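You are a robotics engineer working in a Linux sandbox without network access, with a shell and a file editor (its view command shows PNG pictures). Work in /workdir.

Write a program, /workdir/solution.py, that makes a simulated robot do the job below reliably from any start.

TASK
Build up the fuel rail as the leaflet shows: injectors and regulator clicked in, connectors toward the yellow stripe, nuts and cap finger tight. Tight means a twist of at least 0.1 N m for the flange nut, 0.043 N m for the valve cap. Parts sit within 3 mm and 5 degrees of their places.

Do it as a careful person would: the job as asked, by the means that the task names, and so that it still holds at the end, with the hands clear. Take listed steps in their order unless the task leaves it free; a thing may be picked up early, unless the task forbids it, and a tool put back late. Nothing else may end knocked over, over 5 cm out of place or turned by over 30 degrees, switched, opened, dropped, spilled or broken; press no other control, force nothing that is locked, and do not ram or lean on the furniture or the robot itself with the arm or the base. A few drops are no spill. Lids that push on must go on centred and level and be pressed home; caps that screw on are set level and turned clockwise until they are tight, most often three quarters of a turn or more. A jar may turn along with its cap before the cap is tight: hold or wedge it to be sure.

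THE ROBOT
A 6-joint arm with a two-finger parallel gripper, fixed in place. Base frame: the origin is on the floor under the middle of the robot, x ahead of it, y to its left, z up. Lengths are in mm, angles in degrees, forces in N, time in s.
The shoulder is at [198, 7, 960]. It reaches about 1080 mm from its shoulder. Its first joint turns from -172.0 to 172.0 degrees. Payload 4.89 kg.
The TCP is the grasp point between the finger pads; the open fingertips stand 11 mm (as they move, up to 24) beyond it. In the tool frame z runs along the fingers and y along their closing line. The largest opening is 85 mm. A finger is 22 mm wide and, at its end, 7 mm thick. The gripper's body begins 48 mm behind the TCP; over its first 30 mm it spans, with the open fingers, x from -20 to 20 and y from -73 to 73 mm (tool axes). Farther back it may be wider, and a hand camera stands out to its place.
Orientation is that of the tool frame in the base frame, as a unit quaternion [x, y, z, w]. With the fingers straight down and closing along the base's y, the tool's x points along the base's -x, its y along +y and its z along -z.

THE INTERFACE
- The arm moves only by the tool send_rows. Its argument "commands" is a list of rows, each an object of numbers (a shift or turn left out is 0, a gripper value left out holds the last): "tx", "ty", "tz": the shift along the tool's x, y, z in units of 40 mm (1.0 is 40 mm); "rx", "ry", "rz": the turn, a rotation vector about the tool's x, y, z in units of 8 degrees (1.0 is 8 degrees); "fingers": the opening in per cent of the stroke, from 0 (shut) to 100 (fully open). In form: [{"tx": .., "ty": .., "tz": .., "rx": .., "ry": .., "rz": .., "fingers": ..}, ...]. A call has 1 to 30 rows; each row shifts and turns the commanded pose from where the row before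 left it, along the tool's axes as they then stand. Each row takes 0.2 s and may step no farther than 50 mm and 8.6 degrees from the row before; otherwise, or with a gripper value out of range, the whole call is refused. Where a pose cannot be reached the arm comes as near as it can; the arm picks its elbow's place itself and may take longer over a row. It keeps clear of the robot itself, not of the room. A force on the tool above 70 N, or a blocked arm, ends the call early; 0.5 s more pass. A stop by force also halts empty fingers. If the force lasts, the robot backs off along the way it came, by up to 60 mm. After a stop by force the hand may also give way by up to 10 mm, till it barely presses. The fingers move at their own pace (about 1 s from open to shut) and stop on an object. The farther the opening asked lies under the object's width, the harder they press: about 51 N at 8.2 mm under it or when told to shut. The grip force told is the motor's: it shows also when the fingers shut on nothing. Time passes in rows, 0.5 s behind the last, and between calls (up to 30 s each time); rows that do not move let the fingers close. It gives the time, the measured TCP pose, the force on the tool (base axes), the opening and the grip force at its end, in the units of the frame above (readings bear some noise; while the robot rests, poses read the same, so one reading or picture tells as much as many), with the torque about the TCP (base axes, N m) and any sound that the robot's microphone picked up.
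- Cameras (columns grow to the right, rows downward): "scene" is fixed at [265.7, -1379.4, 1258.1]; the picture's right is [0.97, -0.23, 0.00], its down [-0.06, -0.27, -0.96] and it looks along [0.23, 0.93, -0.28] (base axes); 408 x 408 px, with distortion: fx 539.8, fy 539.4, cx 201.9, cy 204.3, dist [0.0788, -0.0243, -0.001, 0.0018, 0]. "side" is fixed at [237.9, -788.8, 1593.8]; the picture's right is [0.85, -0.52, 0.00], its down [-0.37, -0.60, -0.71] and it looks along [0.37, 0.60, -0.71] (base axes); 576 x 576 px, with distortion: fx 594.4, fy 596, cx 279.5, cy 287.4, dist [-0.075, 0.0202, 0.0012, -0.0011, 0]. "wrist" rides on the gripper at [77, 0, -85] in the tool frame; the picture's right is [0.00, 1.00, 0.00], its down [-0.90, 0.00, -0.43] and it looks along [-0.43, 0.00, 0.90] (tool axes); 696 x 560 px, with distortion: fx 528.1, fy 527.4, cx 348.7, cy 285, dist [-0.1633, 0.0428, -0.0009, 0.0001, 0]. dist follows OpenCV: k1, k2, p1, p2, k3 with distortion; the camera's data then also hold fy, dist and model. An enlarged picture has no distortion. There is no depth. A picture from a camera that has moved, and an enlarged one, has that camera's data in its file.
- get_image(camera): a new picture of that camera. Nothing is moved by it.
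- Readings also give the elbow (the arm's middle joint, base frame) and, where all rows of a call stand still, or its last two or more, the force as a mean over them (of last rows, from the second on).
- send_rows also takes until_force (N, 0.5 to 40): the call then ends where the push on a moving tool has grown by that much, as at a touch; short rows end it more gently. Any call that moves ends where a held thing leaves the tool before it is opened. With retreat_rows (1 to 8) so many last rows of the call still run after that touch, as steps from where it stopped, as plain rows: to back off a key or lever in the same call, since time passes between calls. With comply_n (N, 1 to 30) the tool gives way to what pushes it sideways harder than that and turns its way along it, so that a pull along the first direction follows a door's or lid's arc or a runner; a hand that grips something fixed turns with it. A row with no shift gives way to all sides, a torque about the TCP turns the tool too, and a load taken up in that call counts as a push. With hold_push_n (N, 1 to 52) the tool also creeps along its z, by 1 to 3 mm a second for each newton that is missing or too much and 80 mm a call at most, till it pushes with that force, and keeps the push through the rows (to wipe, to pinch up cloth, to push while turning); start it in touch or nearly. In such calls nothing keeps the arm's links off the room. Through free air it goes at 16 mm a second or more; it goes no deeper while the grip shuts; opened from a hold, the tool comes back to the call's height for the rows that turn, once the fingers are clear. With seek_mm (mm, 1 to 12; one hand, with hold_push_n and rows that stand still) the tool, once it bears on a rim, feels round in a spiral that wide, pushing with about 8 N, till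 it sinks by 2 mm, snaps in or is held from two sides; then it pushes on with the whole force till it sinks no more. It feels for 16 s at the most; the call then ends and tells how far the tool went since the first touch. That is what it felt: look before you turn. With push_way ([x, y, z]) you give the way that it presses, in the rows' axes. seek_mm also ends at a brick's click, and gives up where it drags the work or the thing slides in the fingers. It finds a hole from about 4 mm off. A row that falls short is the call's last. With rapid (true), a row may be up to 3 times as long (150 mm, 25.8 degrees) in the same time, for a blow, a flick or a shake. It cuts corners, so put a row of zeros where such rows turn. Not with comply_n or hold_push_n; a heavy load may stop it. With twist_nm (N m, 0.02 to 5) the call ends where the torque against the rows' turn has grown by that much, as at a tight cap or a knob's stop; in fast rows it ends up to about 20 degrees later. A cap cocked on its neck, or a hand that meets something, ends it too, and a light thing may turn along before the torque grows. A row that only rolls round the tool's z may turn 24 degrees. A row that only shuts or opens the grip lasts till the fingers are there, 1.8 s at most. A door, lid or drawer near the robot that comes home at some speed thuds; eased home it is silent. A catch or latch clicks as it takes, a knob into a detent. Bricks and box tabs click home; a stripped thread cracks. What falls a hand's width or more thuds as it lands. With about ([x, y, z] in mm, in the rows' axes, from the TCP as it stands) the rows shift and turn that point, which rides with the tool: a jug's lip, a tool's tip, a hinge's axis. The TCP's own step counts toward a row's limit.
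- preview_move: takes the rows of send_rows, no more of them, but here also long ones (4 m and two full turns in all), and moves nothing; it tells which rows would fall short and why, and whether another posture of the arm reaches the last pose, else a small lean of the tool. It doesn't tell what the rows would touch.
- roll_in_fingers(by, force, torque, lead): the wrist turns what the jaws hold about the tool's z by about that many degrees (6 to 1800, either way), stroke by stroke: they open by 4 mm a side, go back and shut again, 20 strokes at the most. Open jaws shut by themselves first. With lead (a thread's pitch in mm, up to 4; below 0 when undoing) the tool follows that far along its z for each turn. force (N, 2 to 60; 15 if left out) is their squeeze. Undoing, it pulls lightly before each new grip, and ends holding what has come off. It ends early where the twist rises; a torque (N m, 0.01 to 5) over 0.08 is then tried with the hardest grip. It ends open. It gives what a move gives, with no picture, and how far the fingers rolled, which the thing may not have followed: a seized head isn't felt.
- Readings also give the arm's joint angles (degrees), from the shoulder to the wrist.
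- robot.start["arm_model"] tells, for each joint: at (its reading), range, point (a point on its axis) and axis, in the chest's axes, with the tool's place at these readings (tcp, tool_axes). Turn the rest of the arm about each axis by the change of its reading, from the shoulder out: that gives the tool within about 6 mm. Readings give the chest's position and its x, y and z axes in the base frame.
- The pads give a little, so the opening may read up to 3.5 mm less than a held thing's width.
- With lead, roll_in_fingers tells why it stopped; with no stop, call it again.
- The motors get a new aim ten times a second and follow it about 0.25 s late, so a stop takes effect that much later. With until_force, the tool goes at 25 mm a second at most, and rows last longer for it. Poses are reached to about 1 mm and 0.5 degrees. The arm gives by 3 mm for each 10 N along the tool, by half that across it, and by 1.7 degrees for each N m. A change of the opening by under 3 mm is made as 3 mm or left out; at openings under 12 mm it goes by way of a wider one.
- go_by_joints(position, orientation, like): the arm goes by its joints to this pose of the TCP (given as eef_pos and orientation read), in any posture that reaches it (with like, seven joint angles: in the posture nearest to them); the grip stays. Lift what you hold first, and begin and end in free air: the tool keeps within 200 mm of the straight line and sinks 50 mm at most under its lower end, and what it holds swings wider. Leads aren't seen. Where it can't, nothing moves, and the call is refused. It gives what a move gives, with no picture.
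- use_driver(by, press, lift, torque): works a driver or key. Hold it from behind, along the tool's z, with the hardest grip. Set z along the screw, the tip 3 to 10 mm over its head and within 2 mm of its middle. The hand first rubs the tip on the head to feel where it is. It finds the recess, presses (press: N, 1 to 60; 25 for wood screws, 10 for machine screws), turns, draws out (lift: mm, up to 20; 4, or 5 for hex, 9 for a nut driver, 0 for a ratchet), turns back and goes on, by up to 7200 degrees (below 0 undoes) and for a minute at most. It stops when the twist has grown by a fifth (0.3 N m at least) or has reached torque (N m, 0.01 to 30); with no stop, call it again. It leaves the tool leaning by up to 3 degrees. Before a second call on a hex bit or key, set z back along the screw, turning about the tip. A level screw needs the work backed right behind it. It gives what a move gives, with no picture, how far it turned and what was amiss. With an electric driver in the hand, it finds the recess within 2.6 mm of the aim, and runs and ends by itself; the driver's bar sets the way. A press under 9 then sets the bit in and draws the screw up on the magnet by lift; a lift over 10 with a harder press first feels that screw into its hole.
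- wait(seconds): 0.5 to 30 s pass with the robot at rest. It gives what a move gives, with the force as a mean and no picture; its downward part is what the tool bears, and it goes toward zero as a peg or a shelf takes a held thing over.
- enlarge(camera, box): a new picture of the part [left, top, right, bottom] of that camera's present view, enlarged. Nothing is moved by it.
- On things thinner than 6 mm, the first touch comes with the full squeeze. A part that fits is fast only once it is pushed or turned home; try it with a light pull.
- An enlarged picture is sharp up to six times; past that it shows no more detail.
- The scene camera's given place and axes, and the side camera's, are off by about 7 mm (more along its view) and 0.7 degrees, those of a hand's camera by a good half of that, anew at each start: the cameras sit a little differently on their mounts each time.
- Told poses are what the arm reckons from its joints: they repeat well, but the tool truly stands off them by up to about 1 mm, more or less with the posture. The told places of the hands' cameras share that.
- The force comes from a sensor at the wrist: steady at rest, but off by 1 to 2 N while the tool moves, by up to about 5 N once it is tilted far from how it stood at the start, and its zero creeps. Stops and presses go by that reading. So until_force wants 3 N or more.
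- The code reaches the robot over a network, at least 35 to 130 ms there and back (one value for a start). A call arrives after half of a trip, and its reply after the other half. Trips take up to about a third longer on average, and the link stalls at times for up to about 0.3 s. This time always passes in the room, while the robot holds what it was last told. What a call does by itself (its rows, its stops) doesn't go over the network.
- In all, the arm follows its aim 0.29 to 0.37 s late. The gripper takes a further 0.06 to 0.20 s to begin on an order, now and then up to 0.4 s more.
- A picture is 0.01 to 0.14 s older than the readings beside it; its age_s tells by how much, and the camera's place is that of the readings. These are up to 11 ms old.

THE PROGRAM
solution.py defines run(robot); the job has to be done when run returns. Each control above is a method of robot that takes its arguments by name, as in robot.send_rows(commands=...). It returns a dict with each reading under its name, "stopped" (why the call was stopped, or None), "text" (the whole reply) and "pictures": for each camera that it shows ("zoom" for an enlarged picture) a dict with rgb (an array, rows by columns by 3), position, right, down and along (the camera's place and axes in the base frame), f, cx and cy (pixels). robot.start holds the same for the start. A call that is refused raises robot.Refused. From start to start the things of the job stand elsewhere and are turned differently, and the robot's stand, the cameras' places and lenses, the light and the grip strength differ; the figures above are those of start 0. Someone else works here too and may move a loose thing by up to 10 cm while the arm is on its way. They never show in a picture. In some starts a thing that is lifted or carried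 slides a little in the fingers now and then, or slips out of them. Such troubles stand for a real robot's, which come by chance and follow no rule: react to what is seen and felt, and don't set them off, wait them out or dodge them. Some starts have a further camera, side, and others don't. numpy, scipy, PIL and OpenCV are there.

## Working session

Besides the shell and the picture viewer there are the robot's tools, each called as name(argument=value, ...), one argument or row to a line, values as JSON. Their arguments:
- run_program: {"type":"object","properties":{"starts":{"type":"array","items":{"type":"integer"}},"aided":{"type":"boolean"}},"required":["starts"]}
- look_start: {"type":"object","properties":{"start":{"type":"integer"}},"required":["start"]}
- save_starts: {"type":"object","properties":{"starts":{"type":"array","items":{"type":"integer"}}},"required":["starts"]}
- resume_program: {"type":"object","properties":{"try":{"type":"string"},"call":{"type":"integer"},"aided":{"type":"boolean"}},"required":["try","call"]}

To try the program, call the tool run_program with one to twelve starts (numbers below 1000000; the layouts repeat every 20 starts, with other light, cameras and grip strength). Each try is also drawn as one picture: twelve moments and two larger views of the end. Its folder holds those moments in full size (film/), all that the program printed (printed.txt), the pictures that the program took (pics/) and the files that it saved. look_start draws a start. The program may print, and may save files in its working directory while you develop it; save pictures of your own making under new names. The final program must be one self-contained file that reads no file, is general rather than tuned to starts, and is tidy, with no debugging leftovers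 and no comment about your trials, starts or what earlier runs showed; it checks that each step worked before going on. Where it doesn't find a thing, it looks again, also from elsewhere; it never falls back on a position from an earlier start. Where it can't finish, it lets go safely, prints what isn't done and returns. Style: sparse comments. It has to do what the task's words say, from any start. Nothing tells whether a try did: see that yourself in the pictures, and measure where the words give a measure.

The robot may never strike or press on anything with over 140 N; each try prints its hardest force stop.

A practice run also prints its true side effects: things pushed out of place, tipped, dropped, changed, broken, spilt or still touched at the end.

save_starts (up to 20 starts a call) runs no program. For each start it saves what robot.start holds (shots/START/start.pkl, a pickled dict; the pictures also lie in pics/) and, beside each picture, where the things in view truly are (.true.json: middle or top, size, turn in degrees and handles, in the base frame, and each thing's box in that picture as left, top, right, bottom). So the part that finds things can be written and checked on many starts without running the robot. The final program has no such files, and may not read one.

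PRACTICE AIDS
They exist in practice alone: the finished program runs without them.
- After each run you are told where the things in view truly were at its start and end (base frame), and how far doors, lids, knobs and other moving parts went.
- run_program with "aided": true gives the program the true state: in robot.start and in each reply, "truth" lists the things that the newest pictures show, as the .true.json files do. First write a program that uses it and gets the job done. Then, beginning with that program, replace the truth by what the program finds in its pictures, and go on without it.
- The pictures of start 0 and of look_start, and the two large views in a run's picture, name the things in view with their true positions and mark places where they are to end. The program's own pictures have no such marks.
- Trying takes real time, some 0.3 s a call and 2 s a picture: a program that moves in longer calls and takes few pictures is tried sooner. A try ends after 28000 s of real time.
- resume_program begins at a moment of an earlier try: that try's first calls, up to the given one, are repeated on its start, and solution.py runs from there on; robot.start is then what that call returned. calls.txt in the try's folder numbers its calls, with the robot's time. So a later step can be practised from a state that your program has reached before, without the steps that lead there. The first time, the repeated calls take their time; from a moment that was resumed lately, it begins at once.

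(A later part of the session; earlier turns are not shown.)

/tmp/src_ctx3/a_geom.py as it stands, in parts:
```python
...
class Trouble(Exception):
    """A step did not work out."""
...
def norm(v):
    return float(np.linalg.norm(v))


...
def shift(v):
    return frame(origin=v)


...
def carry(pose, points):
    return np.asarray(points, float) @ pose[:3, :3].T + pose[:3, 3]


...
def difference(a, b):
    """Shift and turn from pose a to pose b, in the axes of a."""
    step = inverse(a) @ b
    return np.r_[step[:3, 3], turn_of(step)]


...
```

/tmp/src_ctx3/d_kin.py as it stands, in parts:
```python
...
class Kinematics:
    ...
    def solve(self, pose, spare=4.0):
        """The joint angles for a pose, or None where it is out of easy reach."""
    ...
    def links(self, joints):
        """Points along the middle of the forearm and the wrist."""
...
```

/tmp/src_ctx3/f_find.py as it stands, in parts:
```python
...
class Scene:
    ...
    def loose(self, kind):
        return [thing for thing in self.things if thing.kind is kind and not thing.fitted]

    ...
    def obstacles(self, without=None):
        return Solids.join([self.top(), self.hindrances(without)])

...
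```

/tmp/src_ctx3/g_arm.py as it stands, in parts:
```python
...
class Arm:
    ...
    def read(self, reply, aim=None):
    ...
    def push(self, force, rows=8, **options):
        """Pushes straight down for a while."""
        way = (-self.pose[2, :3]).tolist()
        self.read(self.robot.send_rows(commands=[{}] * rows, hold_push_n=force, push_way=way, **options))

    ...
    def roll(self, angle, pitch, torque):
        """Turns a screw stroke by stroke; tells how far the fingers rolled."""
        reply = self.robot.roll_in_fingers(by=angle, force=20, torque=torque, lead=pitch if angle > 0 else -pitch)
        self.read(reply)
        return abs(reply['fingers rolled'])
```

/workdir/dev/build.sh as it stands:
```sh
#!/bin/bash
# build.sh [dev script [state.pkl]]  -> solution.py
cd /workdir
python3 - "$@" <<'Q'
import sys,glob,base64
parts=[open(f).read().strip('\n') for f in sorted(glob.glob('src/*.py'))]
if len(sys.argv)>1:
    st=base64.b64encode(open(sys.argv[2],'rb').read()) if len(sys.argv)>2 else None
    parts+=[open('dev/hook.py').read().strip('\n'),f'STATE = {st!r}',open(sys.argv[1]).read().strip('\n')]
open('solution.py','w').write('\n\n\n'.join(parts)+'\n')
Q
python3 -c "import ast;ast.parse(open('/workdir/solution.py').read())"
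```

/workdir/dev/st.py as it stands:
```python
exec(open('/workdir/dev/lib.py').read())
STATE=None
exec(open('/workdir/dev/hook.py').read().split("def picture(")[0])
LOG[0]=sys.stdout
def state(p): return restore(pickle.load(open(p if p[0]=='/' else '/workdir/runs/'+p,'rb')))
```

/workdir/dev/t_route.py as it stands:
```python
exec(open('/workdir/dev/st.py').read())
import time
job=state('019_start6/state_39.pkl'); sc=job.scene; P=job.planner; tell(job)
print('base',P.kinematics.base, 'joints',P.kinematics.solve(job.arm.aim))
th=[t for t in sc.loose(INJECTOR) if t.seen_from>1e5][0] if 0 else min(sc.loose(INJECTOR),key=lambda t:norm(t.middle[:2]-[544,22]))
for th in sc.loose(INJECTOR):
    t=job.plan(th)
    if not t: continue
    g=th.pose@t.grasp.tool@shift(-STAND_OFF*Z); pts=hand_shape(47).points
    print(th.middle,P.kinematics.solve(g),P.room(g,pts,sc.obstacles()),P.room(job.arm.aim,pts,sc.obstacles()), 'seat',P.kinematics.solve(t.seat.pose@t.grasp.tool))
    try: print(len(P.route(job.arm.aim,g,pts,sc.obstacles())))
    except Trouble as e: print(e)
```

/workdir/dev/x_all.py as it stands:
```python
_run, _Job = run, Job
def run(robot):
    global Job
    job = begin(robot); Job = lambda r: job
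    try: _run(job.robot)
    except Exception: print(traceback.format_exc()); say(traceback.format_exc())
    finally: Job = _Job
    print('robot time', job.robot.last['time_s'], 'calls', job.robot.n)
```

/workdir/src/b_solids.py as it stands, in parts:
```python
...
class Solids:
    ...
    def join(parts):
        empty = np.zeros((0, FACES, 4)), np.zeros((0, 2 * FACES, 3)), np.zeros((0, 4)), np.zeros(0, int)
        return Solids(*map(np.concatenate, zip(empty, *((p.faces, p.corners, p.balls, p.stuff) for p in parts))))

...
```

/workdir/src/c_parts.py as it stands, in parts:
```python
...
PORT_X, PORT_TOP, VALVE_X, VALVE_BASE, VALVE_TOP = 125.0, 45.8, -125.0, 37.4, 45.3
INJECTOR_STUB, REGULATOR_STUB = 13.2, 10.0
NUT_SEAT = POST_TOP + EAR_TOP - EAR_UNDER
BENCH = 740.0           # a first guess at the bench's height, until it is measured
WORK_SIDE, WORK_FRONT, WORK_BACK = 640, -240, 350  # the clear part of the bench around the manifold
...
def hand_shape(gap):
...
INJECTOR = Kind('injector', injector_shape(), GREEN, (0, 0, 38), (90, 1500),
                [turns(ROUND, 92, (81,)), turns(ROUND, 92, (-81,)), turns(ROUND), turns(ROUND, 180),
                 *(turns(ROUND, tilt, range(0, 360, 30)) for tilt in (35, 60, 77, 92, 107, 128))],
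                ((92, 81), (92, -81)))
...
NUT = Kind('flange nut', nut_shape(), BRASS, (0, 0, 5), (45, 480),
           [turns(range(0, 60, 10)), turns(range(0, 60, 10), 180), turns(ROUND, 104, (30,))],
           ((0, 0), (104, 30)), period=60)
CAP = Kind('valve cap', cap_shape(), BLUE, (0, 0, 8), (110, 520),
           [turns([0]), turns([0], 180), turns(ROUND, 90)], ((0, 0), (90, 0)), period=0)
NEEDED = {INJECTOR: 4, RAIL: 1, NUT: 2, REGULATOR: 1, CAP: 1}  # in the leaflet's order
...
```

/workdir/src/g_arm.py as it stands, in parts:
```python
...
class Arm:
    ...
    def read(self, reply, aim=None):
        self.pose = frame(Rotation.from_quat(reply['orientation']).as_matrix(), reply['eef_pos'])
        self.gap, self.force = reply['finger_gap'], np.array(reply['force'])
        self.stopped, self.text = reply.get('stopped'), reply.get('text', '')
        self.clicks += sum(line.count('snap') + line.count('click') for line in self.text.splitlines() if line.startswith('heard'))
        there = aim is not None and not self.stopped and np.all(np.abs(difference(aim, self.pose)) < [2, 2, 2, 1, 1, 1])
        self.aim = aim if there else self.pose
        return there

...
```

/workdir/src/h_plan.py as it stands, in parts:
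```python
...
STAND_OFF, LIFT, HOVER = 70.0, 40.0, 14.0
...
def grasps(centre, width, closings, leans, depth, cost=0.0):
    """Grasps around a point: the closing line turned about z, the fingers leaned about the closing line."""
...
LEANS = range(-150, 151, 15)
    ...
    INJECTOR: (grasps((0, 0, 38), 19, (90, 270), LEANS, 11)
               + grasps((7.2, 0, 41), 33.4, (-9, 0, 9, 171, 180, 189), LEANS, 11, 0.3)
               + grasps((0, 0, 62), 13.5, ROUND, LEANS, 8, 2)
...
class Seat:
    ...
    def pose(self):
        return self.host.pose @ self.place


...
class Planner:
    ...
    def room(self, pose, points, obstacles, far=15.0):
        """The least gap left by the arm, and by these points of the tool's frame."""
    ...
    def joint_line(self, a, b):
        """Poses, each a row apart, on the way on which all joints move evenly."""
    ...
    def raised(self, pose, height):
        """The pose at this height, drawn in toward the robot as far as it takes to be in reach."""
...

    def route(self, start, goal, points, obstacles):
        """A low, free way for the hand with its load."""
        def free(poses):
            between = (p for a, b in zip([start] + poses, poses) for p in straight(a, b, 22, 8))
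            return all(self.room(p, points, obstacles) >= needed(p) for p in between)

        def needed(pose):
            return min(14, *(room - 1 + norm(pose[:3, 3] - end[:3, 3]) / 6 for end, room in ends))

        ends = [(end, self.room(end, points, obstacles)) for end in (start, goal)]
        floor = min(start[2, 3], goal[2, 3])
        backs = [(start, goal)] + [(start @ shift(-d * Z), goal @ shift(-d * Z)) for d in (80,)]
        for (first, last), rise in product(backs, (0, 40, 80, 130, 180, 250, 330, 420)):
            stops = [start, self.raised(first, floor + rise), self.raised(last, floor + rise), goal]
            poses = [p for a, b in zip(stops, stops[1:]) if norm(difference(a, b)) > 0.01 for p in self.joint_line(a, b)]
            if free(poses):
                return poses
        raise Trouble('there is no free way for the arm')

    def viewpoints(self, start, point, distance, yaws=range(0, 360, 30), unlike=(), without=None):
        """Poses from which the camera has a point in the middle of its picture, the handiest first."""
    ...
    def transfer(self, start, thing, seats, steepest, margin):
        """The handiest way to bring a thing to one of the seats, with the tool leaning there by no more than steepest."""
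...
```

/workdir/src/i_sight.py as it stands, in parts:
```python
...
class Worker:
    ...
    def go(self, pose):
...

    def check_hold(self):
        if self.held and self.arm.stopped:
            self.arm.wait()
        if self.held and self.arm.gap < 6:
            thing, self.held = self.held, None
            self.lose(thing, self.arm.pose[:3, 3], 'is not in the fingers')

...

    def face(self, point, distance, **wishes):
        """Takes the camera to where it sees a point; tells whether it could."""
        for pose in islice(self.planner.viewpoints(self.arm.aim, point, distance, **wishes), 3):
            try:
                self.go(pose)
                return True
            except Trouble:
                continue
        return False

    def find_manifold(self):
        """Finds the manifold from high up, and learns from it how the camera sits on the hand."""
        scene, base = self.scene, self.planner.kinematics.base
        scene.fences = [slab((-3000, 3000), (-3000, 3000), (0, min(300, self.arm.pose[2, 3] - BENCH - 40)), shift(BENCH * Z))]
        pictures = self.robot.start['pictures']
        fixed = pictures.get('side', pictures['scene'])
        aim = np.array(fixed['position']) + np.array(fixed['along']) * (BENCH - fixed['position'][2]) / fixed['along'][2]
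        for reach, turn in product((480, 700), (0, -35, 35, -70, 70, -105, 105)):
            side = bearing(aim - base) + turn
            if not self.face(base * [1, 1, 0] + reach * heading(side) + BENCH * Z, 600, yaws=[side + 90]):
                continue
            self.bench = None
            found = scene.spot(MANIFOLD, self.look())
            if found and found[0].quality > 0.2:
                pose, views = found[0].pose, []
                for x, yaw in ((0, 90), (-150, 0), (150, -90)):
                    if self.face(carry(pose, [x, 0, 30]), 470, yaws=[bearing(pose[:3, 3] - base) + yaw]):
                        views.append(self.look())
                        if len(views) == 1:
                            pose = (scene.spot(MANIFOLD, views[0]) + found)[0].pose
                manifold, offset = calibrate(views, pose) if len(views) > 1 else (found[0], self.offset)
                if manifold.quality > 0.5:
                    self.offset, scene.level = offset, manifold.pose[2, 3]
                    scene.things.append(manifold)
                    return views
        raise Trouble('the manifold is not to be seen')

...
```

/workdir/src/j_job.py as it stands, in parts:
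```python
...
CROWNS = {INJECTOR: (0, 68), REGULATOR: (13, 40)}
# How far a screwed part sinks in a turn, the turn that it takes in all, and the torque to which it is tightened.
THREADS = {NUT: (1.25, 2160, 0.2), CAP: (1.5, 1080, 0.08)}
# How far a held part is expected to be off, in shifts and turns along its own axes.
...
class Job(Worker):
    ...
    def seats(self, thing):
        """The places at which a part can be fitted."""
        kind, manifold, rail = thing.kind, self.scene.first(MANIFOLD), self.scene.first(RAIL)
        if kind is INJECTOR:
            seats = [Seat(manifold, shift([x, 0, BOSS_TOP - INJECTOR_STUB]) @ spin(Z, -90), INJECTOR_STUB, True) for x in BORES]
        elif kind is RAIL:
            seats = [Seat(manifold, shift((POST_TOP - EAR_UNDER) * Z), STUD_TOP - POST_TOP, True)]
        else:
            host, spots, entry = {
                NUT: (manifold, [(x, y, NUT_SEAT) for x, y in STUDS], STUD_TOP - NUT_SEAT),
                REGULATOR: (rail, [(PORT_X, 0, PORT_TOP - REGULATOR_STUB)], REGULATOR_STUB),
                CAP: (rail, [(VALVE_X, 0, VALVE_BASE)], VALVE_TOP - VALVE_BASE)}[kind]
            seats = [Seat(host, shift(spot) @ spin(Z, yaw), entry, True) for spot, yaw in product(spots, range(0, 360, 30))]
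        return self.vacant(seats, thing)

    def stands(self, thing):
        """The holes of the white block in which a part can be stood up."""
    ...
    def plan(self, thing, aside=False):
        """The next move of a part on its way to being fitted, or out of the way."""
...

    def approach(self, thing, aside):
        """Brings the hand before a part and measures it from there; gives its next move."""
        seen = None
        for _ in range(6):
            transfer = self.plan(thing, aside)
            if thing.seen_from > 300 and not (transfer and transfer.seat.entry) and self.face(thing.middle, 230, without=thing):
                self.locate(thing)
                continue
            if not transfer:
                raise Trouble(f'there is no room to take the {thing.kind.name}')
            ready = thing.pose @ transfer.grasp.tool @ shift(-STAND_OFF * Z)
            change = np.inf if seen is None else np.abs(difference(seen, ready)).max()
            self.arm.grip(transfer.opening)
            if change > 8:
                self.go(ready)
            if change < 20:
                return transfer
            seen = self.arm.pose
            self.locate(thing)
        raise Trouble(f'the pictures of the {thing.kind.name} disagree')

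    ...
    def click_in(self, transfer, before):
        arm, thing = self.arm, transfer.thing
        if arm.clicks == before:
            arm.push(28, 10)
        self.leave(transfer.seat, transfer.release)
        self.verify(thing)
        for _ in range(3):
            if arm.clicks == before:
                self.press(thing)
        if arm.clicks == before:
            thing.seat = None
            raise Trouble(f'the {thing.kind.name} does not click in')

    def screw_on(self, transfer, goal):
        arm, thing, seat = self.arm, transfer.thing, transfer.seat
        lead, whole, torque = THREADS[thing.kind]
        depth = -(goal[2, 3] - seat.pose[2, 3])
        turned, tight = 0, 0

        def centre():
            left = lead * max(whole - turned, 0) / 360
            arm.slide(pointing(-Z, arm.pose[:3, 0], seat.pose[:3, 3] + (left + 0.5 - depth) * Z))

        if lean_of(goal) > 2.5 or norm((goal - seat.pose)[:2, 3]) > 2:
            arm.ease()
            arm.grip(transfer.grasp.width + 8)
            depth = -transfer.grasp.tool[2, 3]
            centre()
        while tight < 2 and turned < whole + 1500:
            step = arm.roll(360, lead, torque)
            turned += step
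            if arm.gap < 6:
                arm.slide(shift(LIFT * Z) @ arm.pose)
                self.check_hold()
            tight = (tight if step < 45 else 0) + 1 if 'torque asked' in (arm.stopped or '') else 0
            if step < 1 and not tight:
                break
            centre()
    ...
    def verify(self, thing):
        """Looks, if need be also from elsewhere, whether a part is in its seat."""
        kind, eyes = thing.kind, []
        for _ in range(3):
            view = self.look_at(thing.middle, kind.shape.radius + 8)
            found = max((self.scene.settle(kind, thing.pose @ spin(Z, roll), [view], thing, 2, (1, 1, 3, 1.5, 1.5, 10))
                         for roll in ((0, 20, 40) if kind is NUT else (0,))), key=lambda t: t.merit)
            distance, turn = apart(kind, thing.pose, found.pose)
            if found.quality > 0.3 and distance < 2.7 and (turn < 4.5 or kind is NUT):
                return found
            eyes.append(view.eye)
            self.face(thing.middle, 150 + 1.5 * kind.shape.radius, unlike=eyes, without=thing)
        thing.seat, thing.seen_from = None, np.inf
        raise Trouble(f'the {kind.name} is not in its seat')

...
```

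View /tmp/a.png

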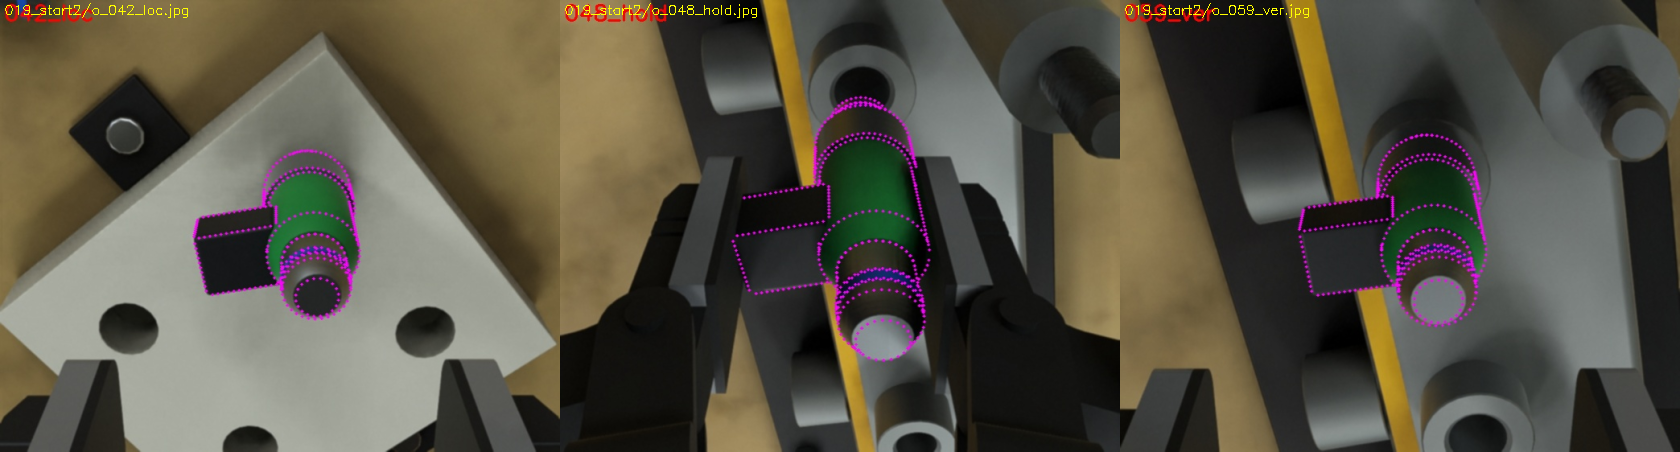

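```bash
cd /workdir && cat >> dev/t_route.py <<'Q'
th=sc.loose(INJECTOR)[1]; t=job.plan(th); goal=th.pose@t.grasp.tool@shift(-STAND_OFF*Z); start=job.arm.aim
for rise in (0,80,180,330):
    stops=[start,P.raised(start,818+rise),P.raised(goal,818+rise),goal]
    poses=[p for a,b in zip(stops,stops[1:]) if norm(difference(a,b))>.01 for p in P.joint_line(a,b)]
    out=[]
    for p in poses:
        j=P.kinematics.solve(p,2)
        if j is None: out.append('N'); continue
        d=np.linalg.norm(carry(p,pts)[::12,None]-P.kinematics.links(j)[:10],axis=2).min()
        out.append('%d/%.0f'%(d,P.room(p,pts,sc.obstacles())))
    print(rise,' '.join(out))
Q
python3 dev/t_route.py | tail -4
```

```text
0 86/15 84/15 85/15 87/15 90/15 93/15 85/15 76/15 68/-inf 61/-inf 58/-inf 59/-inf 57/-inf 59/-inf 65/-inf 74/15 85/15 97/15 105/15 106/15 106/15 107/15 106/15 105/15 105/15
80 85/15 85/15 86/15 84/15 85/15 87/15 90/15 93/15 85/15 76/15 68/-inf 61/-inf 58/-inf 59/-inf 57/-inf 59/-inf 65/-inf 74/15 85/15 97/15 105/15 106/15 106/15 107/15 106/15 105/15 105/15 105/15 105/15
180 85/15 85/15 85/15 85/15 85/15 86/15 84/15 85/15 87/15 90/15 93/15 85/15 76/15 68/-inf 61/-inf 58/-inf 59/-inf 57/-inf 59/-inf 65/-inf 74/15 85/15 97/15 105/15 106/15 106/15 107/15 106/15 105/15 105/15 105/15 105/15 105/15 105/15
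330 85/15 85/15 85/15 85/15 85/15 85/15 85/15 85/15 85/15 86/15 84/15 85/15 87/15 90/15 93/15 85/15 76/15 68/-inf 61/-inf 58/-inf 59/-inf 57/-inf 59/-inf 65/-inf 74/15 85/15 97/15 105/15 106/15 106/15 107/15 106/15 105/15 105/15 105/15 105/15 105/15 105/15 105/15 105/15 105/15 105/15
```

```bash
cd /workdir && cat > dev/ed.py <<'Q'
def sub(f,a,b,n=1):
    f='/workdir/'+f; s=open(f).read(); assert s.count(a)>=1,(f,a); assert n==0 or s.count(a)==1,('many',a); open(f,'w').write(s.replace(a,b))
def between(f,a,b,new):
    f='/workdir/'+f; s=open(f).read(); i=s.index(a); j=s.index(b,i); open(f,'w').write(s[:i]+new+s[j:])
A,B,C,D,E,F,G,H,I,J=['src/'+x+'.py' for x in 'a_geom b_solids c_parts d_kin e_vision f_find g_arm h_plan i_sight j_job'.split()]
Q
python3 - <<'Q'
exec(open('/workdir/dev/ed.py').read())
between(H,"        backs = [(start, goal)]","            poses = [p for a, b in zip(stops",'''        corners = (start, goal), (start @ shift(-80 * Z), goal @ shift(-80 * Z))
        for straighten, corner, rise in product((False, True), corners, (0, 40, 80, 130, 180, 250, 330, 420)):
            first, last = (self.raised(pose, floor + rise) for pose in corner)
            middle = [self.raised(self.upright(pose), floor + rise) for pose in (first, last) if straighten]
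            stops = [start, first, *middle, last, goal]
''')
sub(H,"    def route(self",'''    def upright(self, pose):
        """The pose in which the wrist holds the fingers straight down, where it has room to roll."""
        joints = self.kinematics.solve(pose, 0)
        return pose if joints is None else self.kinematics.pose(np.r_[joints[:3], joints[1] + joints[2], 90, joints[5]])

    def route(self''')
sub(H,"grasps((7.2, 0, 41), 33.4, (-9, 0, 9, 171, 180, 189), LEANS, 11, 0.3)","grasps((7.2, 0, 41), 33.4, (0, 180), LEANS, 11, 0.2)\n               + grasps((7.2, 0, 41), 34.1, (-9, 9, 171, 189), LEANS, 11, 0.6)")
sub(C,"INJECTOR_STUB, REGULATOR_STUB = 13.2, 10.0\n","INJECTOR_STUB, REGULATOR_STUB = 13.2, 10.0\nREGULATOR_SEAT, CAP_SEAT = 36.8, 38.3\n")
sub(J,"(PORT_X, 0, PORT_TOP - REGULATOR_STUB)], REGULATOR_STUB)","(PORT_X, 0, REGULATOR_SEAT)], PORT_TOP - REGULATOR_SEAT)")
sub(J,"(VALVE_X, 0, VALVE_BASE)], VALVE_TOP - VALVE_BASE)","(VALVE_X, 0, CAP_SEAT)], VALVE_TOP - CAP_SEAT)")
sub(J,"CAP: (1.5, 1080, 0.08)","CAP: (0.8, 1080, 0.08)")
sub(J,"# How far a screwed part sinks in a turn, the turn","# A thread's pitch, the turn")
sub(J,"lead, whole, torque = THREADS","pitch, whole, torque = THREADS")
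sub(J,"left = lead *","left = pitch *"); sub(J,"360, lead, ","360, pitch, ",0)
sub(J,"distance < 2.7 and (turn < 4.5 or kind is NUT)","distance < 3 and (turn < 3.8 or kind is NUT)")
sub(J,"arm.push(28, 10)","arm.push(0.55 * arm.squeeze, 10)")
sub(G,"self.gap, self.force = reply['finger_gap'], np.array(reply['force'])","self.gap, self.squeeze, self.force = reply['finger_gap'], reply['grasp_force'], np.array(reply['force'])")
sub(J,'''            if change > 8:
                self.go(ready)
''','''            if change > 8 and not self.reach(ready):
                thing.tried += (transfer.grasp,)
                continue
''')
sub(J,"raise Trouble(f'the pictures of the {thing.kind.name} disagree')","raise Trouble(f'the hand does not get to the {thing.kind.name}')")
between(I,"    def face(self","    def find_manifold",'''    def face(self, point, distance, **wishes):
        """Takes the camera to where it sees a point; tells whether it could."""
        return any(map(self.reach, islice(self.planner.viewpoints(self.arm.aim, point, distance, **wishes), 3)))

''')
sub(I,"    def check_hold(self):",'''    def reach(self, pose):
        try:
            self.go(pose)
            return True
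        except Trouble:
            return False

    def check_hold(self):''')
Q
cat > dev/t_route.py <<'Q'
exec(open('/workdir/dev/st.py').read())
import time,glob,itertools
for f in sys.argv[1:]:
    job=state(f); sc=job.scene; P=job.planner; ends=[]
    for th in [t for k in NEEDED for t in sc.loose(k)]:
        seats=job.stands(th) or (job.seats(th) if th.kind is not CAP else [])
        t=P.transfer(job.arm.aim,th,seats,62,1)
        if t: ends+=[th.pose@t.grasp.tool@shift(-STAND_OFF*Z),t.seat.pose@t.grasp.tool@shift(-STAND_OFF*Z)]
    bad=0;T=[];L=[]
    for a,b in itertools.combinations(ends,2):
        t0=time.time()
        try: L.append(len(P.route(a,b,hand_shape(47).points,sc.obstacles())))
        except Trouble: bad+=1; print(P.kinematics.solve(a),P.kinematics.solve(b))
        T.append(time.time()-t0)
    print(f,len(T),'bad',bad,'time',np.mean(T).round(2),np.max(T).round(2),'rows',np.mean(L).round(),np.max(L))
Q
python3 dev/t_route.py 019_start6/state_39.pkl 019_start2/state_24.pkl & python3 dev/t_route.py 019_start5/state_24.pkl 018_start0/state_26.pkl; wait
```

```text
019_start5/state_24.pkl 120 bad 0 time 0.06 0.21 rows 18.0 52
018_start0/state_26.pkl 66 bad 0 time 0.05 0.14 rows 17.0 50
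019_start6/state_39.pkl 91 bad 0 time 0.13 0.74 rows 20.0 52
[ 29.83  53.29  64.84  64.82 123.19 -22.19] [-34.91  65.8   30.21  62.31  91.59 148.18]
[ 29.83  53.29  64.84  64.82 123.19 -22.19] None
019_start2/state_24.pkl 120 bad 2 time 0.09 1.13 rows 22.0 52
```

```bash
cd /workdir && python3 - <<'Q'
exec(open('/workdir/dev/ed.py').read())
between(H,"    def upright(self","    def route(self",'''    def upright(self, pose, tucked):
        """The pose with the fingers straight down, where the wrist has room to roll; if asked, with the arm drawn in."""
        joints = self.kinematics.solve(pose, 0)
        if joints is None:
            return pose
        lift, bend = (5, 100) if tucked else joints[1:3]
        return self.kinematics.pose([joints[0], lift, bend, lift + bend, 90, joints[5]])

''')
sub(H,"for straighten, corner, rise in product((False, True), corners,","for detour, corner, rise in product((None, 'upright', 'tucked'), corners,")
sub(H,"self.upright(pose), floor + rise) for pose in (first, last) if straighten]","self.upright(pose, detour == 'tucked'), floor + rise) for pose in (first, last) if detour]")
Q
python3 dev/t_route.py 019_start2/state_24.pkl; dev/build.sh dev/x_all.py
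```

```text
019_start2/state_24.pkl 120 bad 0 time 0.09 1.15 rows 22.0 52
```

run_program(
  starts=[6,1,3,4,7,8,9,10],
)

```text
start 6: the program ran to its end; ended at 1218 s after 391 calls; force stops 0; side effects: none; picture: runs/020_start6/film.png
truly, at the start (base frame, mm): fuel rail middle [594.0, 272.0, 763.0], turned -1.0 degrees; green injector middle [692.0, 194.0, 749.0], turned -42.0 degrees; green injector middle [527.0, -94.0, 749.0], turned 153.0 degrees; green injector middle [625.0, 9.0, 756.0], turned 108.0 degrees; green injector middle [544.0, 22.0, 753.0], turned 137.0 degrees; flange nut middle [475.0, -177.0, 745.0], turned -69.0 degrees; flange nut middle [597.0, -520.0, 745.0], turned -46.0 degrees; pressure regulator middle [686.0, -325.0, 761.0], turned 9.0 degrees; valve cap middle [468.0, -491.0, 748.0], turned -179.0 degrees
truly, at the end (base frame, mm): fuel rail middle [622.0, -160.0, 859.0], turned -90.0 degrees; green injector middle [603.0, -275.0, 812.0], turned -91.0 degrees; green injector middle [603.0, -205.0, 812.0], turned -90.0 degrees; green injector middle [603.0, -65.0, 812.0], turned -91.0 degrees; green injector middle [603.0, -135.0, 812.0], turned -91.0 degrees; flange nut middle [638.0, -240.0, 875.0], turned -76.0 degrees; flange nut middle [638.0, -100.0, 875.0], turned -16.0 degrees; pressure regulator middle [609.0, -295.0, 897.0], turned -135.0 degrees; valve cap middle [609.0, -45.0, 882.0], turned -146.0 degrees
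The fuel rail is built up.
robot time 1217.5 calls 391

start 1: the program ran to its end; ended at 736 s after 280 calls; force stops 0; side effects: none; picture: runs/020_start1/film.png
truly, at the start (base frame, mm): fuel rail middle [728.0, 297.0, 763.0], turned 95.0 degrees; green injector middle [505.0, 216.0, 749.0], turned -135.0 degrees; green injector middle [742.0, 63.0, 749.0], turned -79.0 degrees; green injector middle [554.0, 420.0, 749.0], turned 81.0 degrees; green injector middle [464.0, 23.0, 749.0], turned 119.0 degrees; flange nut middle [518.0, -69.0, 745.0], turned 114.0 degrees; flange nut middle [438.0, -104.0, 745.0], turned 69.0 degrees; pressure regulator middle [765.0, -246.0, 758.0], turned 79.0 degrees; valve cap middle [726.0, -385.0, 748.0], turned 62.0 degrees
truly, at the end (base frame, mm): fuel rail middle [728.0, 297.0, 763.0], turned 95.0 degrees; green injector middle [603.0, 85.0, 812.0], turned -89.0 degrees; green injector middle [742.0, 63.0, 749.0], turned -79.0 degrees; green injector middle [554.0, 420.0, 749.0], turned 81.0 degrees; green injector middle [603.0, 15.0, 812.0], turned -89.0 degrees; flange nut middle [518.0, -69.0, 745.0], turned 114.0 degrees; flange nut middle [438.0, -104.0, 745.0], turned 69.0 degrees; pressure regulator middle [765.0, -246.0, 758.0], turned 79.0 degrees; valve cap middle [726.0, -385.0, 748.0], turned 62.0 degrees
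Setback: the hand does not get to the injector.
Setback: the hand does not get to the injector.
Setback: the hand does not get to the injector.
Setback: the hand does not get to the injector.
Setback: the hand does not get to the injector.
Setback: the hand does not get to the injector.
Setback: the hand does not get to the injector.
Setback: the hand does not get to the injector.
Setback: the hand does not get to the injector.
Stopped: the hand does not get to the injector.
Not fitted: 2 x injector, 1 x rail, 2 x flange nut, 1 x regulator, 1 x valve cap
robot time 735.6 calls 280

start 3: the program ran to its end; ended at 320 s after 155 calls; force stops 0; side effects: none; picture: runs/020_start3/film.png
truly, at the start (base frame, mm): fuel rail middle [558.0, -255.0, 763.0], turned -37.0 degrees; green injector middle [590.0, -68.0, 749.0], turned -36.0 degrees; green injector middle [563.0, -422.0, 749.0], turned 77.0 degrees; green injector middle [706.0, -116.0, 750.0], turned 58.0 degrees; green injector middle [504.0, -525.0, 749.0], turned 149.0 degrees; flange nut middle [43.0, -713.0, 745.0], turned -18.0 degrees; flange nut middle [142.0, -654.0, 745.0], turned 34.0 degrees; pressure regulator middle [368.0, -346.0, 759.0], turned 138.0 degrees; valve cap middle [317.0, -398.0, 748.0], turned 30.0 degrees
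truly, at the end (base frame, mm): fuel rail middle [558.0, -255.0, 763.0], turned -37.0 degrees; green injector middle [487.0, -367.0, 812.0], turned -134.0 degrees; green injector middle [437.0, -416.0, 812.0], turned -134.0 degrees; green injector middle [706.0, -116.0, 750.0], turned 56.0 degrees; green injector middle [388.0, -465.0, 812.0], turned -137.0 degrees; flange nut middle [43.0, -713.0, 745.0], turned -18.0 degrees; flange nut middle [142.0, -654.0, 745.0], turned 34.0 degrees; pressure regulator middle [368.0, -346.0, 759.0], turned 138.0 degrees; valve cap middle [317.0, -398.0, 748.0], turned 30.0 degrees; silicone can middle [1075.0, -368.0, 847.0], turned -156.0 degrees
Setback: there is no room to take the injector.
Traceback (most recent call last):
  File "solution.py", line 1984, in run
    try: _run(job.robot)
         ~~~~^^^^^^^^^^^
  File "solution.py", line 1836, in run
    job.fit(kind)
    ~~~~~~~^^^^^^
  File "solution.py", line 1814, in fit
    self.advance(kind)
    ~~~~~~~~~~~~^^^^^^
  File "solution.py", line 1915, in <lambda>
    f = getattr(cls, name); setattr(cls, name, lambda self, *a, **k: g(f, self, *a, **k))
                                                                     ~^^^^^^^^^^^^^^^^^^
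  File "solution.py", line 1972, in _
    try: return f(self, kind)
                ~^^^^^^^^^^^^
  File "solution.py", line 1798, in advance
    if gaps[other] < 60 and self.plan(other, aside=True):
                            ~~~~~~~~~^^^^^^^^^^^^^^^^^^^
  File "solution.py", line 1915, in <lambda>
    f = getattr(cls, name); setattr(cls, name, lambda self, *a, **k: g(f, self, *a, **k))
                                                                     ~^^^^^^^^^^^^^^^^^^
TypeError: _() got an unexpected keyword argument 'aside'

robot time 320.1 calls 155

start 4: the program ran to its end; ended at 1379 s after 506 calls; force stops 0; side effects: none; picture: runs/020_start4/film.png
truly, at the start (base frame, mm): fuel rail middle [741.0, 84.0, 763.0], turned -164.0 degrees; green injector middle [645.0, 201.0, 749.0], turned 66.0 degrees; green injector middle [677.0, 288.0, 749.0], turned 11.0 degrees; green injector middle [748.0, 348.0, 749.0], turned 107.0 degrees; green injector middle [974.0, 136.0, 749.0], turned -20.0 degrees; flange nut middle [590.0, -113.0, 745.0], turned -78.0 degrees; flange nut middle [679.0, -477.0, 745.0], turned 26.0 degrees; pressure regulator middle [600.0, -230.0, 758.0], turned -21.0 degrees; valve cap middle [932.0, -455.0, 748.0], turned -60.0 degrees
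truly, at the end (base frame, mm): fuel rail middle [772.0, -110.0, 859.0], turned -90.0 degrees; green injector middle [753.0, -15.0, 812.0], turned -89.0 degrees; green injector middle [753.0, -155.0, 812.0], turned -88.0 degrees; green injector middle [753.0, -226.0, 812.0], turned -88.0 degrees; green injector middle [753.0, -85.0, 812.0], turned -92.0 degrees; flange nut middle [788.0, -50.0, 875.0], turned -77.0 degrees; flange nut middle [788.0, -190.0, 875.0], turned 47.0 degrees; pressure regulator middle [759.0, -245.0, 897.0], turned 47.0 degrees; valve cap middle [759.0, 5.0, 882.0], turned 75.0 degrees
Setback: the regulator is not in the fingers.
Setback: the regulator is not in the fingers.
Setback: the regulator is not in the fingers.
Setback: the regulator sits badly in the fingers.
The fuel rail is built up.
robot time 1379.1 calls 506

start 7: the program ran to its end; ended at 1294 s after 394 calls; force stops 0; side effects: none; picture: runs/020_start7/film.png
truly, at the start (base frame, mm): fuel rail middle [715.0, 322.0, 763.0], turned -2.0 degrees; green injector middle [625.0, 574.0, 749.0], turned 85.0 degrees; green injector middle [772.0, 226.0, 749.0], turned 90.0 degrees; green injector middle [717.0, 536.0, 749.0], turned 104.0 degrees; green injector middle [736.0, 139.0, 754.0], turned -30.0 degrees; flange nut middle [501.0, 15.0, 745.0], turned -105.0 degrees; flange nut middle [752.0, -262.0, 745.0], turned -169.0 degrees; pressure regulator middle [793.0, 59.0, 758.0], turned -163.0 degrees; valve cap middle [614.0, -181.0, 748.0], turned -159.0 degrees
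truly, at the end (base frame, mm): fuel rail middle [672.0, 90.0, 859.0], turned -90.0 degrees; green injector middle [653.0, -25.0, 812.0], turned -91.0 degrees; green injector middle [653.0, 115.0, 812.0], turned -88.0 degrees; green injector middle [653.0, 45.0, 812.0], turned -89.0 degrees; green injector middle [653.0, 185.0, 812.0], turned -89.0 degrees; flange nut middle [688.0, 10.0, 875.0], turned -105.0 degrees; flange nut middle [688.0, 150.0, 875.0], turned -166.0 degrees; pressure regulator middle [659.0, -45.0, 897.0], turned -108.0 degrees; valve cap middle [659.0, 205.0, 882.0], turned -115.0 degrees; leaflet middle [1001.0, 171.0, 873.0], turned -95.0 degrees
The fuel rail is built up.
robot time 1294.4 calls 394

start 8: the program ran to its end; ended at 201 s after 95 calls; force stops 0; side effects: none; picture: runs/020_start8/film.png
truly, at the start (base frame, mm): fuel rail middle [481.0, 32.0, 763.0], turned -79.0 degrees; green injector middle [612.0, 119.0, 752.0], turned 99.0 degrees; green injector middle [831.0, 281.0, 749.0], turned -81.0 degrees; green injector middle [731.0, 241.0, 749.0], turned 26.0 degrees; green injector middle [565.0, 371.0, 749.0], turned 58.0 degrees; flange nut middle [730.0, -127.0, 745.0], turned -102.0 degrees; flange nut middle [512.0, -436.0, 745.0], turned -128.0 degrees; pressure regulator middle [468.0, -212.0, 759.0], turned -7.0 degrees; valve cap middle [586.0, -322.0, 748.0], turned 109.0 degrees
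truly, at the end (base frame, mm): fuel rail middle [481.0, 32.0, 763.0], turned -79.0 degrees; green injector middle [603.0, 35.0, 812.0], turned -91.0 degrees; green injector middle [831.0, 281.0, 749.0], turned -81.0 degrees; green injector middle [573.0, 263.0, 788.0], turned 77.0 degrees; green injector middle [565.0, 371.0, 749.0], turned 58.0 degrees; flange nut middle [730.0, -127.0, 745.0], turned -102.0 degrees; flange nut middle [512.0, -436.0, 745.0], turned -128.0 degrees; pressure regulator middle [468.0, -212.0, 759.0], turned -7.0 degrees; valve cap middle [586.0, -322.0, 748.0], turned 109.0 degrees
Setback: there is no room to take the injector.
Setback: there is no room to take the injector.
Setback: there is no room to take the injector.
Setback: there is no room to take the injector.
Setback: there is no room to take the injector.
Setback: there is no room to take the injector.
Setback: there is no room to take the injector.
Setback: there is no room to take the injector.
Setback: there is no room to take the injector.
Stopped: there is no room to take the injector.
Not fitted: 3 x injector, 1 x rail, 2 x flange nut, 1 x regulator, 1 x valve cap
robot time 200.6 calls 95

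start 9: the program ran to its end; ended at 1071 s after 376 calls; force stops 0; side effects: none; picture: runs/020_start9/film.png
truly, at the start (base frame, mm): fuel rail middle [689.0, 37.0, 763.0], turned 4.0 degrees; green injector middle [542.0, 335.0, 749.0], turned -172.0 degrees; green injector middle [885.0, 113.0, 749.0], turned 141.0 degrees; green injector middle [651.0, 286.0, 749.0], turned 80.0 degrees; green injector middle [596.0, 137.0, 749.0], turned -38.0 degrees; flange nut middle [616.0, -378.0, 745.0], turned 85.0 degrees; flange nut middle [538.0, -290.0, 745.0], turned -7.0 degrees; pressure regulator middle [679.0, -375.0, 758.0], turned 44.0 degrees; valve cap middle [576.0, -166.0, 748.0], turned 66.0 degrees
truly, at the end (base frame, mm): fuel rail middle [672.0, -160.0, 859.0], turned -90.0 degrees; green injector middle [653.0, -275.0, 812.0], turned -89.0 degrees; green injector middle [653.0, -65.0, 812.0], turned -91.0 degrees; green injector middle [653.0, -205.0, 812.0], turned -89.0 degrees; green injector middle [653.0, -135.0, 812.0], turned -89.0 degrees; flange nut middle [688.0, -100.0, 875.0], turned 106.0 degrees; flange nut middle [688.0, -240.0, 875.0], turned -16.0 degrees; pressure regulator middle [659.0, -295.0, 897.0], turned 29.0 degrees; valve cap middle [659.0, -45.0, 882.0], turned 84.0 degrees; leaflet middle [1001.0, -206.0, 873.0], turned -98.0 degrees
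The fuel rail is built up.
robot time 1071.1 calls 376

start 10: the program ran to its end; ended at 1396 s after 502 calls; force stops 0; side effects: none; picture: runs/020_start10/film.png
truly, at the start (base frame, mm): fuel rail middle [413.0, 87.0, 763.0], turned 87.0 degrees; green injector middle [654.0, 250.0, 749.0], turned -177.0 degrees; green injector middle [523.0, 405.0, 749.0], turned -29.0 degrees; green injector middle [679.0, 49.0, 749.0], turned 150.0 degrees; green injector middle [490.0, -8.0, 755.0], turned -156.0 degrees; flange nut middle [700.0, -210.0, 745.0], turned -173.0 degrees; flange nut middle [554.0, -287.0, 745.0], turned 119.0 degrees; pressure regulator middle [420.0, -189.0, 758.0], turned 125.0 degrees; valve cap middle [448.0, -265.0, 748.0], turned -142.0 degrees; leaflet middle [846.0, -55.0, 873.0], turned -87.0 degrees
truly, at the end (base frame, mm): fuel rail middle [572.0, -60.0, 859.0], turned -90.0 degrees; green injector middle [553.0, -35.0, 812.0], turned -88.0 degrees; green injector middle [553.0, -105.0, 812.0], turned -92.0 degrees; green injector middle [553.0, 35.0, 812.0], turned -89.0 degrees; green injector middle [553.0, -175.0, 812.0], turned -88.0 degrees; flange nut middle [588.0, -140.0, 875.0], turned 165.0 degrees; flange nut middle [588.0, 0.0, 875.0], turned 106.0 degrees; pressure regulator middle [559.0, -195.0, 897.0], turned -122.0 degrees; valve cap middle [528.0, 234.0, 748.0], turned 96.0 degrees
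Setback: the injector is not in the fingers.
Setback: the injector is not in the fingers.
Setback: the flange nut is not in the fingers.
Setback: the flange nut is not in the fingers.
Setback: the regulator is not in the fingers.
Setback: the regulator is not in the fingers.
Setback: the valve cap is not in the fingers.
Setback: there is no room to take the valve cap.
Setback: there is no room to take the valve cap.
Setback: there is no room to take the valve cap.
Setback: there is no room to take the valve cap.
Setback: there is no room to take the valve cap.
Setback: there is no room to take the valve cap.
Setback: there is no room to take the valve cap.
Setback: there is no room to take the valve cap.
Stopped: there is no room to take the valve cap.
Not fitted: 1 x valve cap
robot time 1395.7 calls 502
```

```bash
cd /workdir && python3 dev/sum.py 020_start10 020_start4 | cut -c1-230; python3 dev/sum.py 020_start8 020_start3 | cut -c1-200 | uniq -f1 | head -24;  python3 dev/sum.py 020_start1 | sed -n '/== 020_start1$/,/== 020_start10/p' | head -9 | cut -c1-250
```

```text
== 020_start10
survey scan(blo.0 nut.83 nut.74) scan(rai.59 inj.76 inj.76 cap.78) scan(blo.99 inj.8 inj.77) scan() scan(rai.52) scan() scan(reg.76)
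35 inj w34 32/60>bloc STOP42:stopped in row 4: the held thing left the tool; the commanded pose is  !!Trouble the injector is not in the fingers
43 inj w34 31/60>bloc scan(inj.76) left0.4/0.3
62 inj w33 0/0>mani PUSH left0.5/0.5 * ver(q0.74 z0.8 r1)
82 inj w14 46/45>bloc left0.2/-0.1
107 inj w33 0/0>mani hold116(q0.69 [-1  1  3] [-1  1  2]) left0.2/0.8 ver(q0.74 z1.6 r1) press *
135 inj w34 32/60>bloc hold144(q0.63 [ 0  1 -2] [4 0 0]) left0.6/-0.2
151 inj w33 0/0>mani left0.2/0.7 * ver(q0.69 z0.1 r-1)
172 inj w33 6/16>bench STOP181:stopped in row 7: the held thing left the tool; the commanded pose is  !!Trouble the injector is not in the fingers
182 inj w21 8/9>bench scan(inj.75) left0.3/-1.8
204 inj w33 33/60>bloc left0.5/-0.2
221 inj w33 0/0>mani left0.4/0.9 ver(q0.75 z1.3 r1) press *
250 rai w22 0/0>mani left0.7/1.4 ver(q0.5 z0.4)
271 nut w13 0/0>mani STOP279:stopped in row 4: the held thing left the tool; the commanded pose is  !!Trouble the flange nut is not in the fingers
280 nut w13 0/0>mani scan(nut.8) left0.5/7.4 ver(q0.87 z0.5) rolled 2162
316 nut w13 0/0>mani thud STOP323:heard: thud stopped in row 5: the held thing left the tool; the comman !!Trouble the flange nut is not in the fingers
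324 nut w13 0/0>mani scan(nut.89) left0.5/9.4 ver(q0.87 z0.9) rolled 2191
360 reg w37 0/0>bench left0.2/-0.0
377 reg w37 30/60>bloc PUSH SEEK left1.6/1.6
394 reg w37 0/0>rail thud STOP401:heard: thud stopped in row 5: the held thing left the tool; the comman !!Trouble the regulator is not in the fingers
402 reg w37 16/15>bench scan() scan(reg.73) left0.3/0.3
424 reg w37 30/60>bloc loc426(q0.57 4mm 0d) left0.3/1.9
439 reg w37 0/0>rail STOP445:stopped in row 4: the held thing left the tool; the commanded pose is  !!Trouble the regulator is not in the fingers
446 reg w37 0/0>rail scan(reg.75) left0.3/1.5 * ver(q0.59 z0.7)
469 cap w16 0/0>rail left0.4/5.1 thud, thud fingers rolled: 40.0 strokes: 1 STOP484:heard: thud, thud fingers rolled: 40.0 strokes: 1 stopped: the grip sh STOP488:fingers rolled: 0.0 strokes: 0 stopped: the jaws are shut, and hold
489  scan(cap.92) noplan noplan noplan !!Trouble there is no room to take the valve cap
494  noplan !!Trouble there is no room to take the valve cap
494  noplan noplan noplan !!Trouble there is no room to take the valve cap
496  noplan !!Trouble there is no room to take the valve cap
496  noplan noplan noplan !!Trouble there is no room to take the valve cap
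498  noplan !!Trouble there is no room to take the valve cap
498  noplan noplan noplan !!Trouble there is no room to take the valve cap
500  noplan !!Trouble there is no room to take the valve cap
== 020_start4
survey scan(blo.0 cap.77 nut.84) scan(rai.56 reg.7 inj.76 inj.68 inj.7 nut.84) scan(blo.99 inj.76)
25 inj w34 32/60>bloc left0.3/0.1
42 inj w33 0/0>mani hold50(q0.67 [0 0 3] [-1  0  1]) left0.3/1.0 ver(q0.73 z1.3 r1) press *
70 inj w34 32/60>bloc left0.4/-0.0
86 inj w33 0/0>mani left0.5/0.6 ver(q0.72 z0.5 r-1) press *
115 inj w21 5/6>bench left0.6/-1.2
132 inj w34 32/60>bloc host142(q0.87 2.0) left0.6/0.1
149 inj w33 0/0>mani left0.7/0.9 ver(q0.75 z1.4 r1) press *
179 inj w33 5/9>bench left0.2/-0.6
196 inj w34 32/60>bloc left0.4/0.0
212 inj w33 0/0>mani hold221(q0.69 [-2  0  2] [-1  1  1]) left0.3/1.1 ver(q0.75 z1.4 r1) press *
241 rai w22 0/0>mani left0.3/1.1 ver(q0.68 z0.5)
262 nut w13 0/0>mani hold271(q0.44 [0 1 0] [0 0 0]) left0.5/6.8 ver(q0.85 z0.0) rolled 2169
295 nut w13 0/0>mani left0.7/7.1 ver(q0.86 z-0.1) rolled 2161
327 reg w37 31/60>bloc host337(q0.79 2.3) left0.9/0.0
344 reg w37 0/0>rail thud STOP351:heard: thud stopped in row 6: the held thing left the tool; the comman !!Trouble the regulator is not in the fingers
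352 reg w37 15/30>bench scan(reg.6) left0.3/-0.3
376 reg w37 30/60>bloc loc378(q0.56 5mm 0d) STOP383:stopped in row 8: the held thing left the tool; the commanded pose is  !!Trouble the regulator is not in the fingers
384 reg w37 0/0>bench scan(reg.62) STOP396:stopped in row 4: the held thing left the tool; the commanded pose is  !!Trouble the regulator is not in the fingers
397 reg w37 0/0>bench scan(reg.75) left0.1/-1.0
418 reg w37 30/60>bloc loc420(q0.57 5mm 0d) hold426(q0.78 [ 2  0 -3] [0 0 0]) !!Trouble the regulator sits badly in the fingers
427 reg w37 0/0>rail loc436(q0.65 4mm 0d) left0.3/0.7 ver(q0.6 z1.2) press *
463 cap w16 15/15>bench left0.4/-1.1
480 cap w16 0/0>rail hold488(q0.44 [-1  0 -1] [0 0 0]) left1.1/1.1 ver(q0.87 z-0.4) rolled 1037
== 020_start8
survey scan(blo.0 cap.85 nut.77 nut.83) scan(rai.58 inj.73) scan(blo.98 inj.77 inj.83 inj.75) scan() scan(rai.61 reg.69)
30 inj w33 34/60>bloc hold39(q0.66 [ 0  0 -2] [ 3  0 -1]) left0.5/-0.2
46 inj w33 0/0>mani left0.2/0.7 ver(q0.73 z0.6 r-1) press *
74 inj w34 32/60>bloc left0.1/0.3
93  noplan noplan noplan noplan !!Trouble there is no room to take the injector
== 020_start3
survey scan(blo.0 cap.88 nut.83 nut.82) scan(rai.63 reg.74 inj.78 inj.76) scan(blo.94 inj.77 inj.79)
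24 inj w34 33/60>bloc left0.4/-0.1
40 inj w33 0/0>mani left0.2/1.5 * ver(q0.74 z1.1 r1)
59 inj w33 32/60>bloc hold69(q0.76 [ 1 -1  0] [-4  1 -2]) left0.7/0.2
78 inj w33 0/0>mani left0.3/1.6 ver(q0.75 z1.7 r0) press *
106 inj w34 32/60>bloc left0.2/0.0
122 inj w33 0/0>mani left0.3/0.9 ver(q0.72 z0.4 r-1) press *
150 inj w14 33/24>bench loc155(q0.63 2mm 10d) noplan !!Trouble there is no room to take the injector
155  noplan !!TypeError _() got an unexpected keyword argument 'aside' CRASH
== 020_start1
survey scan(blo.99 reg.74 cap.87 nut.84) scan(inj.78 inj.8 inj.82) scan(blo.99 rai.67 inj.77) scan(rai.62) scan() scan(nut.83)
34 inj w34 32/60>bloc left0.4/-0.1
52 inj w33 0/0>mani left0.6/0.8 * ver(q0.75 z0.7 r1)
73 inj w34 33/60>bloc loc76(q0.8 14mm 69d) loc79(q0.79 2mm 9d) hold86(q0.78 [-1  1  4] [-6  0 -5]) left0.5/0.1
95 inj w33 0/0>mani left0.4/1.1 * ver(q0.75 z0.7 r1)
115 inj w21 7/9>bench !!Trouble the hand does not get to the injector
134 inj w21 7/9>bench !!Trouble the hand does not get to the injector
152 inj w21 7/9>bench !!Trouble the hand does not get to the injector
```

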